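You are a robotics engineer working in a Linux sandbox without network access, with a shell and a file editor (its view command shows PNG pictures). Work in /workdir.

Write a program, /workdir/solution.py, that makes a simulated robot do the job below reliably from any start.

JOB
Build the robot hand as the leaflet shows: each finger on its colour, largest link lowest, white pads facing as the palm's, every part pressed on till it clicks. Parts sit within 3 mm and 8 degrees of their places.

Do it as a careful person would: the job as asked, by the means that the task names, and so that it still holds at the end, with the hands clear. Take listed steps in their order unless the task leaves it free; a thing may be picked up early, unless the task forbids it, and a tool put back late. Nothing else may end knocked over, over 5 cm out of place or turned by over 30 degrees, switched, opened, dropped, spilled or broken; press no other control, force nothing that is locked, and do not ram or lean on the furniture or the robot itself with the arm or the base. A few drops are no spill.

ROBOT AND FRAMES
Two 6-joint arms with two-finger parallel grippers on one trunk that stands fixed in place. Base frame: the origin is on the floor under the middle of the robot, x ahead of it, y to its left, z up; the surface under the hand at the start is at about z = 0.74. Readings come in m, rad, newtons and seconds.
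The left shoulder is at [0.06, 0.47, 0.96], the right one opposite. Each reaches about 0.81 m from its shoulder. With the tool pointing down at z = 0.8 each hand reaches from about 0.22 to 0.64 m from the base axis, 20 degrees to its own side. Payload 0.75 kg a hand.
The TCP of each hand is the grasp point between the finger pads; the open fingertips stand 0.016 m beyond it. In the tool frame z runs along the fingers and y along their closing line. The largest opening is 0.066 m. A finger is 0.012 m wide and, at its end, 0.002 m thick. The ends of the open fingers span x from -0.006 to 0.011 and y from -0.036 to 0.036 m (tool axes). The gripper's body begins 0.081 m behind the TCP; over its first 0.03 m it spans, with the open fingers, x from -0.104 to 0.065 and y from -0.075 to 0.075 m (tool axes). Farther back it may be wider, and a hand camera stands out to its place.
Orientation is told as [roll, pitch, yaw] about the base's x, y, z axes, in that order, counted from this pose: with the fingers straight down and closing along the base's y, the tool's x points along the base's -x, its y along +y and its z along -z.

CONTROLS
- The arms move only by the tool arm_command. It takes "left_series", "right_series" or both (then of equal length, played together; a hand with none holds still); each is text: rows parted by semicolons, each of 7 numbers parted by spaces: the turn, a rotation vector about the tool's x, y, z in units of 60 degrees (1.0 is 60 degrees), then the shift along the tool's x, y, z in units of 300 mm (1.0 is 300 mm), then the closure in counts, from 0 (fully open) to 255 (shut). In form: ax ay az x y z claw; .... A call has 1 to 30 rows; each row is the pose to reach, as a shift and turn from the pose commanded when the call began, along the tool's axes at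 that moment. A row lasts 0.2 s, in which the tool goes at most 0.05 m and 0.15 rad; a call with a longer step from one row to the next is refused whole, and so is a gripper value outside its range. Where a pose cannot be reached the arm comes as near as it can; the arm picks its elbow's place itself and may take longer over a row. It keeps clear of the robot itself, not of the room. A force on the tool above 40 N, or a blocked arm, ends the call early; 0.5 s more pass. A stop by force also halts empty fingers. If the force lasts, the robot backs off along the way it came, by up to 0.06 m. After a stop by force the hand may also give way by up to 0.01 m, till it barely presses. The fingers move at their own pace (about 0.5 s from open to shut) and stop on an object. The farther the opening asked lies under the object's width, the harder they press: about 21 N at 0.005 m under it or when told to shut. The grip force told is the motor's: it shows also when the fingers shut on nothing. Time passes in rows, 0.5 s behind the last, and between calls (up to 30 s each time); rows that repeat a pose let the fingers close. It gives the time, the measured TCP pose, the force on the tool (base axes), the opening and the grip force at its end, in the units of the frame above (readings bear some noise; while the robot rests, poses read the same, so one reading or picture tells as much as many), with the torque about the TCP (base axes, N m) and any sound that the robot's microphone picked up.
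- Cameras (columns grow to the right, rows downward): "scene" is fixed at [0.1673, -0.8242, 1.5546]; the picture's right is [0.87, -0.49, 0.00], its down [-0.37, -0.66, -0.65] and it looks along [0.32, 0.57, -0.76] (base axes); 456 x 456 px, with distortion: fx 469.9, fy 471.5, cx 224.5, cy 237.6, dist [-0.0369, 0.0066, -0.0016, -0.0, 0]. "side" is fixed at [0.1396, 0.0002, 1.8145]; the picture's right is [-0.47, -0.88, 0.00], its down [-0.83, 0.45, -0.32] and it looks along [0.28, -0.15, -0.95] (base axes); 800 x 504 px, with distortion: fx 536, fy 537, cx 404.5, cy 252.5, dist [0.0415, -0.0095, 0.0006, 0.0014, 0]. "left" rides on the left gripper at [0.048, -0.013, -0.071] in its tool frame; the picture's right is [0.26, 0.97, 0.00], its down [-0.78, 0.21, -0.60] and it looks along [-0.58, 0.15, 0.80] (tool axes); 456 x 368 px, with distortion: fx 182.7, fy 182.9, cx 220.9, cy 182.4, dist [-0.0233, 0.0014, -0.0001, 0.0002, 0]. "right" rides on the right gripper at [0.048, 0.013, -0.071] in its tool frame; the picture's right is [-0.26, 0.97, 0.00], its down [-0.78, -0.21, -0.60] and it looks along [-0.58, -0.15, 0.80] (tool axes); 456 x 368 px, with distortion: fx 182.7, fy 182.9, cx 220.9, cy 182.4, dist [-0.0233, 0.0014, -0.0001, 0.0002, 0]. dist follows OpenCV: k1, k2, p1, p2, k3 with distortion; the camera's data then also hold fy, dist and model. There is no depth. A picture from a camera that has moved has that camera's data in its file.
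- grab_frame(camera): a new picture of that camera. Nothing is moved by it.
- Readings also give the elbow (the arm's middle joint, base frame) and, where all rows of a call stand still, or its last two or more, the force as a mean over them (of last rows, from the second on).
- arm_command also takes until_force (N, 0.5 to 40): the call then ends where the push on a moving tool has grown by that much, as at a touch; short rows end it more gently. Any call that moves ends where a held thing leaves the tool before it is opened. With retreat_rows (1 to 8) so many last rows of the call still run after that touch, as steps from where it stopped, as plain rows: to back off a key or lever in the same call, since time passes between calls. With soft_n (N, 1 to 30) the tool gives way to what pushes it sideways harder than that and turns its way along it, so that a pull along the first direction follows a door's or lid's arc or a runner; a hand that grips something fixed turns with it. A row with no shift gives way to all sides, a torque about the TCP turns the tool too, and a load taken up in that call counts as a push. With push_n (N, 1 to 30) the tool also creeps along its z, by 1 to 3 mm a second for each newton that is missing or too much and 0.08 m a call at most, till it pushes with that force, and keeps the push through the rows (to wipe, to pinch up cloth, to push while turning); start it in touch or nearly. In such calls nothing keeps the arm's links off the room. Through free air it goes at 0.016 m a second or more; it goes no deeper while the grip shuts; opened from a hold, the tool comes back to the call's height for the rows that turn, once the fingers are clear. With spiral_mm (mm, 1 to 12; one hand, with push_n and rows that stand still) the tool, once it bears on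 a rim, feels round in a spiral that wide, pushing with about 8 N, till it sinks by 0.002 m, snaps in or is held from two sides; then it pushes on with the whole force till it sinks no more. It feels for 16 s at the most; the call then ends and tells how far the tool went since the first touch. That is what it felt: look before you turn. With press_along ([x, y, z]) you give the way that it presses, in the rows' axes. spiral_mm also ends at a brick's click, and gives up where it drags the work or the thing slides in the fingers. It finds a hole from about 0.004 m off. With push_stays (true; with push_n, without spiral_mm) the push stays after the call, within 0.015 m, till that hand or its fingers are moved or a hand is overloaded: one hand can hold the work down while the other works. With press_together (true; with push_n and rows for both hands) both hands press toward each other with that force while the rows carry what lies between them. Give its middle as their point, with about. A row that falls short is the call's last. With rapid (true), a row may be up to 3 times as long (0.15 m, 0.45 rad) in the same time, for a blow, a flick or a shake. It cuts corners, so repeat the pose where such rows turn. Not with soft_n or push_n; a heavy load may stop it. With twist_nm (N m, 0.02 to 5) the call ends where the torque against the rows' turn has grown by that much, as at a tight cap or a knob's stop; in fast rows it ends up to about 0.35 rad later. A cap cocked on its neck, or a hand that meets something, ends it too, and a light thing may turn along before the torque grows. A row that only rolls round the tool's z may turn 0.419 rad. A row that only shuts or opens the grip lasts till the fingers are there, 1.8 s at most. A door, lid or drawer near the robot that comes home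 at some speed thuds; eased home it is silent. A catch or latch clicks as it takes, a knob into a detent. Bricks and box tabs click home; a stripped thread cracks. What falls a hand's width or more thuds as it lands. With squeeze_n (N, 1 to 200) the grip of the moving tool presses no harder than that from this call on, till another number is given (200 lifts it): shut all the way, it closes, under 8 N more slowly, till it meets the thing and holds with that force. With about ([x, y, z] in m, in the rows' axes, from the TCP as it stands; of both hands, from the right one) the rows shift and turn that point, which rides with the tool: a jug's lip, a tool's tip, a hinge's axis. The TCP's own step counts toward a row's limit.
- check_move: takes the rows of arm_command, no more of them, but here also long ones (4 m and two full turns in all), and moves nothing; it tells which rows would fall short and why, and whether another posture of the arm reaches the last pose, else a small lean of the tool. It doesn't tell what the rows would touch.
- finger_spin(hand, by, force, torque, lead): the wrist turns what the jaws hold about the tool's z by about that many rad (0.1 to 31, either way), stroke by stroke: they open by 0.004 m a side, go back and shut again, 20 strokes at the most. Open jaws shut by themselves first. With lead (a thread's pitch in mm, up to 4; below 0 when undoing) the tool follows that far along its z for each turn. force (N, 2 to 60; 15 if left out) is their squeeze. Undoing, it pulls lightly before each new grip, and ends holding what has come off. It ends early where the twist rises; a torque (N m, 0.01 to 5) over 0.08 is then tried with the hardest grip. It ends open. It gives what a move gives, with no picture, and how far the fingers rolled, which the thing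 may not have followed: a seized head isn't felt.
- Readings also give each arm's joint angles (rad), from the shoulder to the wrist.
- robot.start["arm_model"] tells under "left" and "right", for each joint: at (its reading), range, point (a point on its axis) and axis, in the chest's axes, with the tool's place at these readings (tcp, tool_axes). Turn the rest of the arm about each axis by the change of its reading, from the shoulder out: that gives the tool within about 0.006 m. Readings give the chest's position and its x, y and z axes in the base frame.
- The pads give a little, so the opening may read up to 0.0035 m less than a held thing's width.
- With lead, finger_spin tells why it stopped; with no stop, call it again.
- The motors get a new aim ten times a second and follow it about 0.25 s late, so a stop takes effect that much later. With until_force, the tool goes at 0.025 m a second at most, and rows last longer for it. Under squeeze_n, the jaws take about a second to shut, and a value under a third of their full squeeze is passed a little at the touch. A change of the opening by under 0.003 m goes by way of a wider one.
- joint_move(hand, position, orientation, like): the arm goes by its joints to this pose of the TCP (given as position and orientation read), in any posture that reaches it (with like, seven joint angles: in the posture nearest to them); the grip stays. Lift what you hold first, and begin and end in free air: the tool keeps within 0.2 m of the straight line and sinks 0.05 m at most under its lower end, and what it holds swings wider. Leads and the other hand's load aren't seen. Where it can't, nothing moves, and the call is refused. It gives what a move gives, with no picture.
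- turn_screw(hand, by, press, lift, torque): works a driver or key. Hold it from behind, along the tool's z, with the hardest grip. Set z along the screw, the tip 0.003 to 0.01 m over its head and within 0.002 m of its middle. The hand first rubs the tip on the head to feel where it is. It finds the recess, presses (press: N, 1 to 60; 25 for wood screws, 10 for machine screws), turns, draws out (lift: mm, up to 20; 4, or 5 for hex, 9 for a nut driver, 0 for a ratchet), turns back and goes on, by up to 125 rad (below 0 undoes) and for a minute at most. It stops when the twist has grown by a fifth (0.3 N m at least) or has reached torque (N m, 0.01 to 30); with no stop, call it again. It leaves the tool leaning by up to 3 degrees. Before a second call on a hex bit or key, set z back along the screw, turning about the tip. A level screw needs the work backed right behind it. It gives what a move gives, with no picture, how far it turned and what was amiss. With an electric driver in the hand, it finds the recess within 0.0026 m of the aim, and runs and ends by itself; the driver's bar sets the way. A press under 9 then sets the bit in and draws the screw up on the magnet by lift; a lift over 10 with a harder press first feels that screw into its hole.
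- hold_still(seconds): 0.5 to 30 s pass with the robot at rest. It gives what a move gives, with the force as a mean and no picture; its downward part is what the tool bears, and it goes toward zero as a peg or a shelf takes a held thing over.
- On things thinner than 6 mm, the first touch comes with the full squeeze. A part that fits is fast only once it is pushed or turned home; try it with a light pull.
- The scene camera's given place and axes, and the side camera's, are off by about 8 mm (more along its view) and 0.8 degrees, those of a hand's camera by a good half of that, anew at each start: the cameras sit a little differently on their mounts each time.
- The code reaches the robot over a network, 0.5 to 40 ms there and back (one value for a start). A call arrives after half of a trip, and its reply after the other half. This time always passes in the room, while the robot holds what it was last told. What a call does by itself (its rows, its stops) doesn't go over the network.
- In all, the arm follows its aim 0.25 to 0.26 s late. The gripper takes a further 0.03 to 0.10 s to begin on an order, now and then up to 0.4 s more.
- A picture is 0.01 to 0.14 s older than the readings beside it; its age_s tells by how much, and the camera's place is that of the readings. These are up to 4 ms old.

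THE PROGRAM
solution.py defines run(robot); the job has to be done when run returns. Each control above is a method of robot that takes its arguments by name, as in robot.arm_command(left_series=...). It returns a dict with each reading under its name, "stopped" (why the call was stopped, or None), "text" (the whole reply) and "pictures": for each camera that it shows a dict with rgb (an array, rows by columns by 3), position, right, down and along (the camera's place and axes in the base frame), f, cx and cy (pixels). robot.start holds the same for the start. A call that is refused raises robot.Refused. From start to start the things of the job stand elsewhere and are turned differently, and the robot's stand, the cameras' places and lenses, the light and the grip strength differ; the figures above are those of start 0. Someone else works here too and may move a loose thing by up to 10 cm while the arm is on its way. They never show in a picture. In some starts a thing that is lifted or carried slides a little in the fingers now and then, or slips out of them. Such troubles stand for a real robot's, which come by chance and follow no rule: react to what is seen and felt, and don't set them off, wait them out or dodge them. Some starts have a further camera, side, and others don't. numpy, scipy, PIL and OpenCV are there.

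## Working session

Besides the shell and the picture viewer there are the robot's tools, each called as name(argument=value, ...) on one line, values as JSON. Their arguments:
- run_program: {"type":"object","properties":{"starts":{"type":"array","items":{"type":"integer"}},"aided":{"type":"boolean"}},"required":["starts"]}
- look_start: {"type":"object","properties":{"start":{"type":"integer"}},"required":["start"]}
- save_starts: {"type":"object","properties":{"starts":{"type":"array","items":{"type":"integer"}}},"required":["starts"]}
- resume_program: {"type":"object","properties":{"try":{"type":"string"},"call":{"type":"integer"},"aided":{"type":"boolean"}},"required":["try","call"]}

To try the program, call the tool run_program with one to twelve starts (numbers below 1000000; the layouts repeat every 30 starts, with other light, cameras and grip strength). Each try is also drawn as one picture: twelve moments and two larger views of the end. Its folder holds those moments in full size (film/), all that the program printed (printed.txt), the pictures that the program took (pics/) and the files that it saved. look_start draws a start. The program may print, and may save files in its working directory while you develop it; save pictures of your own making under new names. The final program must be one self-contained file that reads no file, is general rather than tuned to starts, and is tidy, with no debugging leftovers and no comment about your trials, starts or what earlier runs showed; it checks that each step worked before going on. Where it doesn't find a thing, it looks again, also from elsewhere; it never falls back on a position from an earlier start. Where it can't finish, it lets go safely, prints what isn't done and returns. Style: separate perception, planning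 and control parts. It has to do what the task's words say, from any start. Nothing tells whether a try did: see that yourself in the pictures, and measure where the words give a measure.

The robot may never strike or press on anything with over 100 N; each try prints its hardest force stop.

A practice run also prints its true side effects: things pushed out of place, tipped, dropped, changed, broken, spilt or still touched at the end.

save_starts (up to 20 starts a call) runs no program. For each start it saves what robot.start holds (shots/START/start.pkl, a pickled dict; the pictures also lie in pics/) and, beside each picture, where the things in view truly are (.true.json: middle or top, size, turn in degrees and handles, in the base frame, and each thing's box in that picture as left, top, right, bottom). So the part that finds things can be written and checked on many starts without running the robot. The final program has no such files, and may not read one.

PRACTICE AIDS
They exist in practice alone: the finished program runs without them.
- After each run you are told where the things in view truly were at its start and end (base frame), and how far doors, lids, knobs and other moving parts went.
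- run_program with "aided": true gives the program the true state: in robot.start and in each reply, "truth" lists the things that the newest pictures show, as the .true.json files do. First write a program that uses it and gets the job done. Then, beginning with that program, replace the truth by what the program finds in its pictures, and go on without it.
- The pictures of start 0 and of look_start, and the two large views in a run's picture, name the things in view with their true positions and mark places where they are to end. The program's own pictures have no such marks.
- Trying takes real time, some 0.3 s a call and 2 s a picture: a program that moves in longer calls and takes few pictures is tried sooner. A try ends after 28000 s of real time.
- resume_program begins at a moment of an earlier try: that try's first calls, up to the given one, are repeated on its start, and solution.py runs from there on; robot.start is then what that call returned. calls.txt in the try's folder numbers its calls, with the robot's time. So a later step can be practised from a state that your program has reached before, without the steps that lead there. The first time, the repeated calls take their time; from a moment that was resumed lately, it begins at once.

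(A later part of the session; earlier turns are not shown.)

View /tmp/s.png

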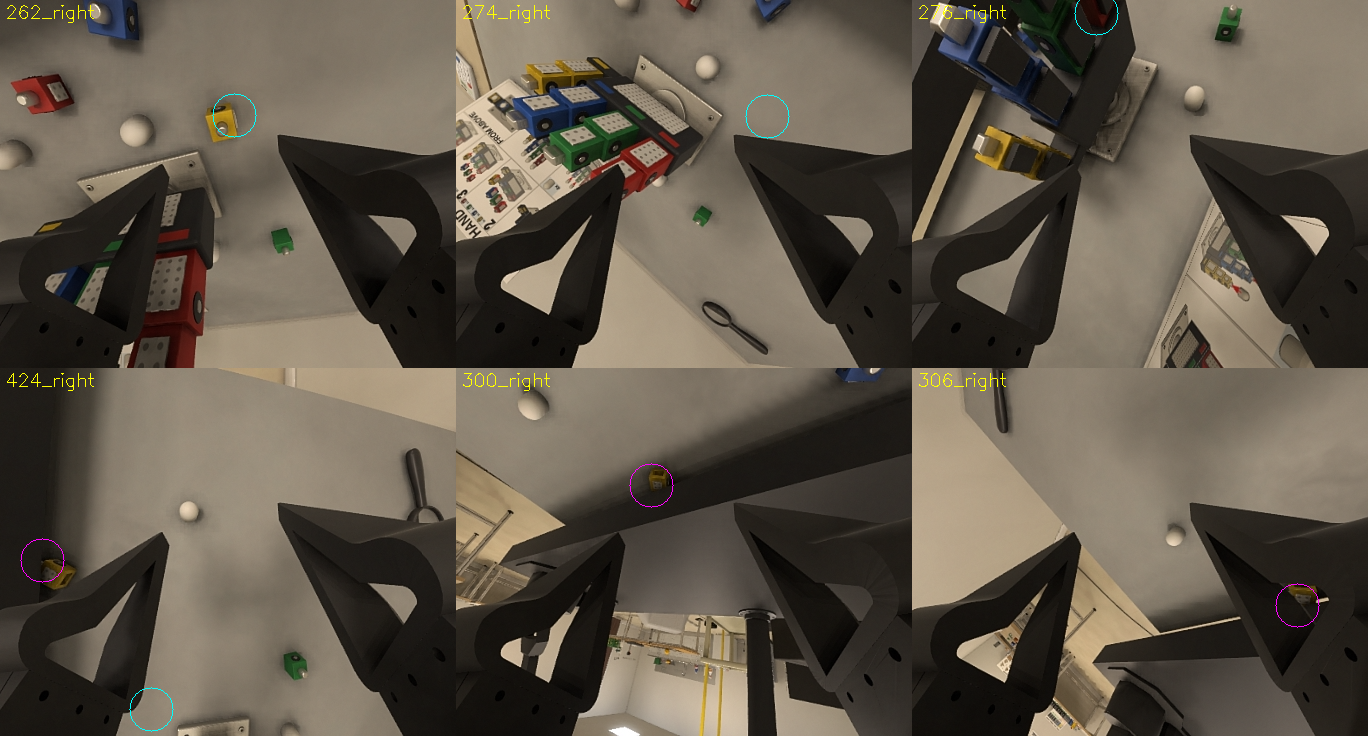

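run_program(starts=[512,513,514,515,516,517,518,519,520])

```text
start 512: the program ran to its end; ended at 986 s after 471 calls; force stops 0; side effects: none; picture: runs/032_start512/film.png
truly, at the start (base frame, m): red knuckle middle [0.583, -0.237, 0.768], turned -70.0 degrees; red long link middle [0.314, -0.233, 0.763], turned 16.0 degrees; red short link middle [0.566, -0.3, 0.758], turned 100.0 degrees; fingertip middle [0.349, 0.044, 0.755], turned 129.0 degrees; green knuckle middle [0.481, 0.172, 0.768], turned -56.0 degrees; green long link middle [0.39, -0.303, 0.763], turned 130.0 degrees; green short link middle [0.379, -0.096, 0.758], turned 113.0 degrees; fingertip middle [0.425, -0.467, 0.755], turned -65.0 degrees; blue knuckle middle [0.371, -0.246, 0.768], turned -100.0 degrees; blue long link middle [0.326, -0.047, 0.763], turned 77.0 degrees; blue short link middle [0.591, -0.021, 0.758], turned -56.0 degrees; fingertip middle [0.382, 0.396, 0.755], turned 140.0 degrees; yellow knuckle middle [0.474, 0.303, 0.768], turned 141.0 degrees; yellow long link middle [0.306, -0.342, 0.763], turned 172.0 degrees; yellow short link middle [0.539, 0.173, 0.758], turned -166.0 degrees; fingertip middle [0.58, 0.095, 0.755], turned 94.0 degrees
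truly, at the end (base frame, m): red knuckle middle [0.478, 0.042, 0.864], turned -90.0 degrees; red long link middle [0.478, 0.041, 0.905], turned -90.0 degrees; red short link middle [0.474, 0.041, 0.935], turned -89.0 degrees; fingertip middle [0.475, -0.118, 0.914], turned 102.0 degrees; green knuckle middle [0.477, -0.01, 0.864], turned -90.0 degrees; green long link middle [0.477, -0.011, 0.905], turned -91.0 degrees; green short link middle [0.474, -0.011, 0.935], turned -90.0 degrees; fingertip middle [0.476, -0.061, 0.957], turned 72.0 degrees; blue knuckle middle [0.478, -0.062, 0.864], turned -90.0 degrees; blue long link middle [0.478, -0.062, 0.905], turned -90.0 degrees; blue short link middle [0.475, -0.062, 0.935], turned -90.0 degrees; fingertip middle [0.475, 0.041, 0.957], turned 5.0 degrees; yellow knuckle middle [0.477, -0.118, 0.82], turned -90.0 degrees; yellow long link middle [0.477, -0.118, 0.861], turned -90.0 degrees; yellow short link middle [0.474, -0.118, 0.892], turned -90.0 degrees; fingertip middle [0.475, -0.011, 0.957], turned 88.0 degrees
The hand is built.

start 513: the program ran to its end; ended at 988 s after 471 calls; force stops 0; side effects: none; picture: runs/032_start513/film.png
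truly, at the start (base frame, m): red knuckle middle [0.458, -0.285, 0.768], turned -16.0 degrees; red long link middle [0.4, -0.397, 0.763], turned -86.0 degrees; red short link middle [0.309, -0.237, 0.758], turned 1.0 degrees; fingertip middle [0.61, 0.235, 0.755], turned -86.0 degrees; green knuckle middle [0.347, -0.001, 0.768], turned 115.0 degrees; green long link middle [0.37, -0.241, 0.763], turned 36.0 degrees; green short link middle [0.397, 0.349, 0.758], turned 18.0 degrees; fingertip middle [0.554, -0.135, 0.755], turned -43.0 degrees; blue knuckle middle [0.478, -0.22, 0.768], turned 9.0 degrees; blue long link middle [0.489, -0.164, 0.763], turned -173.0 degrees; blue short link middle [0.331, 0.142, 0.758], turned -150.0 degrees; fingertip middle [0.626, -0.014, 0.755], turned 164.0 degrees; yellow knuckle middle [0.514, 0.462, 0.768], turned -5.0 degrees; yellow long link middle [0.518, -0.37, 0.763], turned 134.0 degrees; yellow short link middle [0.508, 0.201, 0.758], turned 9.0 degrees; fingertip middle [0.366, -0.081, 0.755], turned -29.0 degrees
truly, at the end (base frame, m): red knuckle middle [0.478, 0.042, 0.864], turned -91.0 degrees; red long link middle [0.478, 0.042, 0.905], turned -90.0 degrees; red short link middle [0.474, 0.042, 0.935], turned -91.0 degrees; fingertip middle [0.475, 0.042, 0.957], turned -167.0 degrees; green knuckle middle [0.477, -0.01, 0.864], turned -90.0 degrees; green long link middle [0.477, -0.011, 0.905], turned -90.0 degrees; green short link middle [0.474, -0.011, 0.935], turned -91.0 degrees; fingertip middle [0.475, -0.011, 0.957], turned -28.0 degrees; blue knuckle middle [0.477, -0.062, 0.863], turned -90.0 degrees; blue long link middle [0.477, -0.062, 0.904], turned -90.0 degrees; blue short link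 middle [0.474, -0.062, 0.935], turned -89.0 degrees; fingertip middle [0.475, -0.062, 0.957], turned -17.0 degrees; yellow knuckle middle [0.477, -0.118, 0.82], turned -90.0 degrees; yellow long link middle [0.477, -0.118, 0.861], turned -90.0 degrees; yellow short link middle [0.474, -0.118, 0.892], turned -90.0 degrees; fingertip middle [0.475, -0.118, 0.914], turned -29.0 degrees
The hand is built.

start 514: the program ran to its end; ended at 992 s after 483 calls; force stops 0; side effects: none; picture: runs/032_start514/film.png
truly, at the start (base frame, m): red knuckle middle [0.532, -0.407, 0.768], turned 33.0 degrees; red long link middle [0.552, -0.17, 0.763], turned -55.0 degrees; red short link middle [0.484, -0.472, 0.758], turned -117.0 degrees; fingertip middle [0.381, 0.171, 0.755], turned 180.0 degrees; green knuckle middle [0.332, 0.132, 0.768], turned 15.0 degrees; green long link middle [0.452, -0.38, 0.763], turned -135.0 degrees; green short link middle [0.265, 0.243, 0.758], turned 122.0 degrees; fingertip middle [0.317, -0.444, 0.755], turned -98.0 degrees; blue knuckle middle [0.504, -0.318, 0.768], turned -87.0 degrees; blue long link middle [0.385, -0.258, 0.763], turned -82.0 degrees; blue short link middle [0.35, 0.047, 0.758], turned -30.0 degrees; fingertip middle [0.549, 0.234, 0.755], turned -164.0 degrees; yellow knuckle middle [0.445, 0.015, 0.768], turned 39.0 degrees; yellow long link middle [0.321, -0.098, 0.763], turned 133.0 degrees; yellow short link middle [0.438, 0.13, 0.758], turned -174.0 degrees; fingertip middle [0.345, -0.185, 0.755], turned -18.0 degrees
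truly, at the end (base frame, m): red knuckle middle [0.428, -0.058, 0.864], turned -90.0 degrees; red long link middle [0.428, -0.058, 0.905], turned -89.0 degrees; red short link middle [0.425, -0.059, 0.935], turned -90.0 degrees; fingertip middle [0.425, -0.11, 0.957], turned 111.0 degrees; green knuckle middle [0.427, -0.11, 0.863], turned -90.0 degrees; green long link middle [0.427, -0.11, 0.904], turned -90.0 degrees; green short link middle [0.424, -0.11, 0.935], turned -90.0 degrees; fingertip middle [0.425, -0.218, 0.914], turned -71.0 degrees; blue knuckle middle [0.427, -0.162, 0.863], turned -90.0 degrees; blue long link middle [0.427, -0.162, 0.904], turned -90.0 degrees; blue short link middle [0.424, -0.162, 0.935], turned -90.0 degrees; fingertip middle [0.426, -0.059, 0.957], turned -65.0 degrees; yellow knuckle middle [0.427, -0.218, 0.821], turned -90.0 degrees; yellow long link middle [0.427, -0.218, 0.861], turned -91.0 degrees; yellow short link middle [0.424, -0.218, 0.892], turned -90.0 degrees; fingertip middle [0.425, -0.162, 0.957], turned 170.0 degrees
The hand is built.

start 515: the program ran to its end; ended at 934 s after 442 calls; force stops 0; side effects: none; picture: runs/032_start515/film.png
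truly, at the start (base frame, m): red knuckle middle [0.599, -0.344, 0.768], turned -72.0 degrees; red long link middle [0.358, -0.44, 0.763], turned 85.0 degrees; red short link middle [0.581, -0.151, 0.758], turned -58.0 degrees; fingertip middle [0.568, 0.171, 0.755], turned 109.0 degrees; green knuckle middle [0.446, 0.113, 0.768], turned 68.0 degrees; green long link middle [0.546, -0.285, 0.763], turned -65.0 degrees; green short link middle [0.347, 0.314, 0.758], turned -146.0 degrees; fingertip middle [0.359, -0.529, 0.755], turned -130.0 degrees; blue knuckle middle [0.531, -0.504, 0.768], turned 70.0 degrees; blue long link middle [0.524, -0.398, 0.763], turned -33.0 degrees; blue short link middle [0.268, 0.107, 0.758], turned -81.0 degrees; fingertip middle [0.325, 0.195, 0.755], turned -95.0 degrees; yellow knuckle middle [0.268, 0.168, 0.768], turned 175.0 degrees; yellow long link middle [0.478, -0.335, 0.763], turned -142.0 degrees; yellow short link middle [0.561, -0.051, 0.758], turned -76.0 degrees; fingertip middle [0.334, -0.241, 0.755], turned 122.0 degrees
truly, at the end (base frame, m): red knuckle middle [0.427, -0.058, 0.864], turned -90.0 degrees; red long link middle [0.427, -0.058, 0.904], turned -90.0 degrees; red short link middle [0.424, -0.058, 0.935], turned -90.0 degrees; fingertip middle [0.425, -0.058, 0.957], turned 24.0 degrees; green knuckle middle [0.427, -0.11, 0.863], turned -90.0 degrees; green long link middle [0.427, -0.11, 0.904], turned -90.0 degrees; green short link middle [0.424, -0.11, 0.935], turned -89.0 degrees; fingertip middle [0.425, -0.162, 0.957], turned -96.0 degrees; blue knuckle middle [0.427, -0.162, 0.864], turned -90.0 degrees; blue long link middle [0.428, -0.162, 0.904], turned -90.0 degrees; blue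 short link middle [0.424, -0.162, 0.935], turned -91.0 degrees; fingertip middle [0.425, -0.11, 0.957], turned 177.0 degrees; yellow knuckle middle [0.427, -0.218, 0.82], turned -90.0 degrees; yellow long link middle [0.427, -0.218, 0.861], turned -90.0 degrees; yellow short link middle [0.424, -0.218, 0.892], turned -90.0 degrees; fingertip middle [0.425, -0.218, 0.914], turned 99.0 degrees
The hand is built.

start 516: the program ran to its end; ended at 848 s after 410 calls; force stops 0; side effects: none; picture: runs/032_start516/film.png
truly, at the start (base frame, m): red knuckle middle [0.436, -0.31, 0.768], turned 5.0 degrees; red long link middle [0.402, -0.382, 0.763], turned 47.0 degrees; red short link middle [0.261, -0.057, 0.758], turned 144.0 degrees; fingertip middle [0.614, 0.235, 0.755], turned 48.0 degrees; green knuckle middle [0.26, 0.125, 0.768], turned 150.0 degrees; green long link middle [0.488, -0.181, 0.763], turned -104.0 degrees; green short link middle [0.285, -0.006, 0.758], turned 29.0 degrees; fingertip middle [0.422, -0.196, 0.755], turned -115.0 degrees; blue knuckle middle [0.25, -0.183, 0.768], turned 158.0 degrees; blue long link middle [0.423, -0.13, 0.763], turned -148.0 degrees; blue short link middle [0.53, 0.183, 0.758], turned -93.0 degrees; fingertip middle [0.375, 0.396, 0.755], turned -156.0 degrees; yellow knuckle middle [0.277, 0.427, 0.768], turned -119.0 degrees; yellow long link middle [0.273, -0.119, 0.763], turned -18.0 degrees; yellow short link middle [0.32, 0.253, 0.758], turned -143.0 degrees; fingertip middle [0.509, 0.252, 0.755], turned 107.0 degrees
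truly, at the end (base frame, m): red knuckle middle [0.377, 0.042, 0.864], turned -90.0 degrees; red long link middle [0.377, 0.042, 0.905], turned -90.0 degrees; red short link middle [0.373, 0.042, 0.935], turned -91.0 degrees; fingertip middle [0.375, -0.063, 0.957], turned -35.0 degrees; green knuckle middle [0.377, -0.01, 0.863], turned -90.0 degrees; green long link middle [0.377, -0.01, 0.904], turned -90.0 degrees; green short link middle [0.374, -0.01, 0.935], turned -90.0 degrees; fingertip middle [0.375, -0.118, 0.914], turned -151.0 degrees; blue knuckle middle [0.377, -0.062, 0.864], turned -91.0 degrees; blue long link middle [0.377, -0.063, 0.905], turned -90.0 degrees; blue short link middle [0.374, -0.063, 0.935], turned -90.0 degrees; fingertip middle [0.374, 0.042, 0.957], turned -37.0 degrees; yellow knuckle middle [0.377, -0.118, 0.821], turned -90.0 degrees; yellow long link middle [0.378, -0.118, 0.862], turned -90.0 degrees; fingertip middle [0.375, -0.01, 0.957], turned 20.0 degrees
The hand is built.

start 517: the program ran to its end; ended at 937 s after 465 calls; force stops 0; side effects: none; picture: runs/032_start517/film.png
truly, at the start (base frame, m): red knuckle middle [0.387, 0.009, 0.768], turned 168.0 degrees; red long link middle [0.439, -0.325, 0.763], turned 71.0 degrees; red short link middle [0.499, -0.412, 0.758], turned -177.0 degrees; fingertip middle [0.307, 0.176, 0.755], turned 57.0 degrees; green knuckle middle [0.514, 0.052, 0.768], turned -157.0 degrees; green long link middle [0.318, -0.077, 0.763], turned -100.0 degrees; green short link middle [0.304, 0.052, 0.758], turned 151.0 degrees; fingertip middle [0.325, -0.326, 0.755], turned 139.0 degrees; blue knuckle middle [0.409, -0.214, 0.768], turned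 -134.0 degrees; blue long link middle [0.518, -0.234, 0.763], turned -151.0 degrees; blue short link middle [0.538, 0.209, 0.758], turned -97.0 degrees; fingertip middle [0.462, 0.143, 0.755], turned 92.0 degrees; yellow knuckle middle [0.435, 0.222, 0.768], turned -112.0 degrees; yellow long link middle [0.509, -0.332, 0.763], turned -1.0 degrees; yellow short link middle [0.616, -0.091, 0.758], turned 27.0 degrees; fingertip middle [0.596, -0.204, 0.755], turned -99.0 degrees
truly, at the end (base frame, m): red knuckle middle [0.478, -0.058, 0.864], turned -91.0 degrees; red long link middle [0.478, -0.058, 0.905], turned -90.0 degrees; red short link middle [0.474, -0.058, 0.935], turned -90.0 degrees; fingertip middle [0.475, -0.11, 0.957], turned -174.0 degrees; green knuckle middle [0.477, -0.11, 0.864], turned -91.0 degrees; green long link middle [0.477, -0.11, 0.904], turned -90.0 degrees; green short link middle [0.474, -0.11, 0.935], turned -90.0 degrees; fingertip middle [0.475, -0.218, 0.914], turned 161.0 degrees; blue knuckle middle [0.477, -0.162, 0.863], turned -90.0 degrees; blue long link middle [0.477, -0.162, 0.904], turned -90.0 degrees; blue short link middle [0.474, -0.162, 0.935], turned -90.0 degrees; fingertip middle [0.475, -0.058, 0.957], turned -16.0 degrees; yellow knuckle middle [0.477, -0.218, 0.82], turned -90.0 degrees; yellow long link middle [0.477, -0.218, 0.861], turned -90.0 degrees; yellow short link middle [0.474, -0.218, 0.892], turned -90.0 degrees; fingertip middle [0.475, -0.162, 0.957], turned -112.0 degrees
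The hand is built.

start 518: the program ran to its end; ended at 1076 s after 496 calls; force stops 0; side effects: none; picture: runs/032_start518/film.png
truly, at the start (base frame, m): red knuckle middle [0.293, -0.087, 0.768], turned 60.0 degrees; red long link middle [0.332, 0.038, 0.763], turned 96.0 degrees; red short link middle [0.31, -0.3, 0.758], turned 128.0 degrees; fingertip middle [0.422, 0.189, 0.755], turned 100.0 degrees; green knuckle middle [0.541, 0.09, 0.768], turned -90.0 degrees; green long link middle [0.422, -0.131, 0.763], turned 85.0 degrees; green short link middle [0.271, -0.016, 0.758], turned -64.0 degrees; fingertip middle [0.387, -0.206, 0.755], turned 39.0 degrees; blue knuckle middle [0.445, -0.394, 0.768], turned 142.0 degrees; blue long link middle [0.504, -0.124, 0.763], turned 114.0 degrees; blue short link middle [0.336, 0.323, 0.758], turned 149.0 degrees; fingertip middle [0.283, 0.041, 0.755], turned -74.0 degrees; yellow knuckle middle [0.323, 0.156, 0.768], turned -63.0 degrees; yellow long link middle [0.511, -0.205, 0.763], turned 121.0 degrees; yellow short link middle [0.244, 0.25, 0.758], turned -157.0 degrees; fingertip middle [0.53, 0.282, 0.755], turned 142.0 degrees
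truly, at the end (base frame, m): red knuckle middle [0.428, 0.091, 0.864], turned -92.0 degrees; red long link middle [0.428, 0.091, 0.905], turned -93.0 degrees; red short link middle [0.424, 0.09, 0.935], turned -93.0 degrees; fingertip middle [0.425, 0.09, 0.957], turned -131.0 degrees; green knuckle middle [0.428, 0.04, 0.864], turned -91.0 degrees; green long link middle [0.428, 0.039, 0.905], turned -90.0 degrees; green short link middle [0.424, 0.039, 0.935], turned -91.0 degrees; fingertip middle [0.426, -0.066, 0.914], turned 75.0 degrees; blue knuckle middle [0.427, -0.012, 0.863], turned -90.0 degrees; blue long link middle [0.428, -0.012, 0.904], turned -90.0 degrees; blue short link middle [0.424, -0.012, 0.935], turned -90.0 degrees; fingertip middle [0.425, -0.012, 0.957], turned 8.0 degrees; yellow knuckle middle [0.428, -0.068, 0.821], turned -91.0 degrees; yellow long link middle [0.428, -0.067, 0.862], turned -90.0 degrees; yellow short link middle [0.424, -0.066, 0.892], turned -90.0 degrees; fingertip middle [0.425, 0.038, 0.957], turned 81.0 degrees
The hand is built.

start 519: the program ran to its end; ended at 1019 s after 479 calls; force stops 0; side effects: none; picture: runs/032_start519/film.png
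truly, at the start (base frame, m): red knuckle middle [0.315, -0.304, 0.768], turned -124.0 degrees; red long link middle [0.36, -0.46, 0.763], turned -76.0 degrees; red short link middle [0.536, -0.293, 0.758], turned 102.0 degrees; fingertip middle [0.465, 0.003, 0.755], turned -82.0 degrees; green knuckle middle [0.389, 0.054, 0.768], turned -99.0 degrees; green long link middle [0.481, -0.266, 0.763], turned 40.0 degrees; green short link middle [0.309, -0.224, 0.758], turned -31.0 degrees; fingertip middle [0.308, -0.113, 0.755], turned 145.0 degrees; blue knuckle middle [0.571, -0.118, 0.768], turned -100.0 degrees; blue long link middle [0.552, -0.355, 0.763], turned -129.0 degrees; blue short link middle [0.624, 0.011, 0.758], turned -138.0 degrees; fingertip middle [0.376, 0.118, 0.755], turned 135.0 degrees; yellow knuckle middle [0.651, 0.235, 0.768], turned -155.0 degrees; yellow long link middle [0.488, -0.398, 0.763], turned 136.0 degrees; yellow short link middle [0.376, -0.163, 0.758], turned 144.0 degrees; fingertip middle [0.574, -0.225, 0.755], turned -110.0 degrees
truly, at the end (base frame, m): red knuckle middle [0.477, -0.058, 0.864], turned -90.0 degrees; red long link middle [0.477, -0.058, 0.904], turned -90.0 degrees; red short link middle [0.474, -0.058, 0.935], turned -90.0 degrees; fingertip middle [0.475, -0.058, 0.957], turned -39.0 degrees; green knuckle middle [0.478, -0.11, 0.864], turned -90.0 degrees; green long link middle [0.478, -0.111, 0.905], turned -90.0 degrees; green short link middle [0.474, -0.111, 0.935], turned -90.0 degrees; fingertip middle [0.475, -0.218, 0.914], turned 51.0 degrees; blue knuckle middle [0.478, -0.162, 0.864], turned -90.0 degrees; blue long link middle [0.478, -0.162, 0.905], turned -90.0 degrees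; blue short link middle [0.474, -0.162, 0.935], turned -90.0 degrees; fingertip middle [0.476, -0.111, 0.957], turned 49.0 degrees; yellow knuckle middle [0.477, -0.218, 0.82], turned -90.0 degrees; yellow long link middle [0.477, -0.218, 0.861], turned -90.0 degrees; yellow short link middle [0.474, -0.218, 0.892], turned -90.0 degrees; fingertip middle [0.475, -0.162, 0.957], turned 174.0 degrees
The hand is built.

start 520: the program ran to its end; ended at 745 s after 281 calls; force stops 0; side effects: none; picture: runs/032_start520/film.png
truly, at the start (base frame, m): red knuckle middle [0.34, -0.342, 0.768], turned -71.0 degrees; red long link middle [0.281, -0.432, 0.763], turned -122.0 degrees; red short link middle [0.511, -0.222, 0.758], turned 157.0 degrees; fingertip middle [0.47, -0.142, 0.755], turned 172.0 degrees; green knuckle middle [0.315, 0.154, 0.768], turned 130.0 degrees; green long link middle [0.39, -0.638, 0.763], turned -81.0 degrees; green short link middle [0.362, -0.013, 0.758], turned 74.0 degrees; fingertip middle [0.436, -0.469, 0.755], turned 173.0 degrees; blue knuckle middle [0.218, -0.598, 0.768], turned -130.0 degrees; blue long link middle [0.487, -0.295, 0.763], turned -81.0 degrees; blue short link middle [0.387, 0.066, 0.758], turned -80.0 degrees; fingertip middle [0.302, -0.058, 0.755], turned 32.0 degrees; yellow knuckle middle [0.508, -0.047, 0.768], turned -51.0 degrees; yellow long link middle [0.457, -0.361, 0.763], turned -162.0 degrees; yellow short link middle [0.209, -0.194, 0.758], turned 130.0 degrees; fingertip middle [0.299, 0.22, 0.755], turned 95.0 degrees
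truly, at the end (base frame, m): red knuckle middle [0.34, -0.342, 0.768], turned -71.0 degrees; red long link middle [0.281, -0.432, 0.763], turned -122.0 degrees; red short link middle [0.511, -0.222, 0.758], turned 157.0 degrees; fingertip middle [0.47, -0.142, 0.755], turned 172.0 degrees; green knuckle middle [0.315, 0.154, 0.768], turned 130.0 degrees; green long link middle [0.39, -0.638, 0.763], turned -81.0 degrees; green short link middle [0.362, -0.013, 0.758], turned 74.0 degrees; fingertip middle [0.436, -0.469, 0.755], turned 173.0 degrees; blue knuckle middle [0.472, -0.318, 0.759], turned 87.0 degrees; blue long link middle [0.496, -0.278, 0.763], turned -94.0 degrees; blue short link middle [0.387, 0.066, 0.758], turned -80.0 degrees; fingertip middle [0.302, -0.058, 0.755], turned 32.0 degrees; yellow knuckle middle [0.378, -0.268, 0.821], turned -89.0 degrees; yellow long link middle [0.457, -0.361, 0.763], turned -161.0 degrees; yellow short link middle [0.266, -0.24, 0.758], turned -91.0 degrees; fingertip middle [0.299, 0.22, 0.755], turned 95.0 degrees
Not done: not every knuckle would go on. Parts that are not on the hand: blue knuckle, green knuckle, red knuckle, yellow long link, blue long link, green long link, red long link, yellow short link, blue short link, green short link, red short link, yellow fingertip, blue fingertip, green fingertip, red fingertip.
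```

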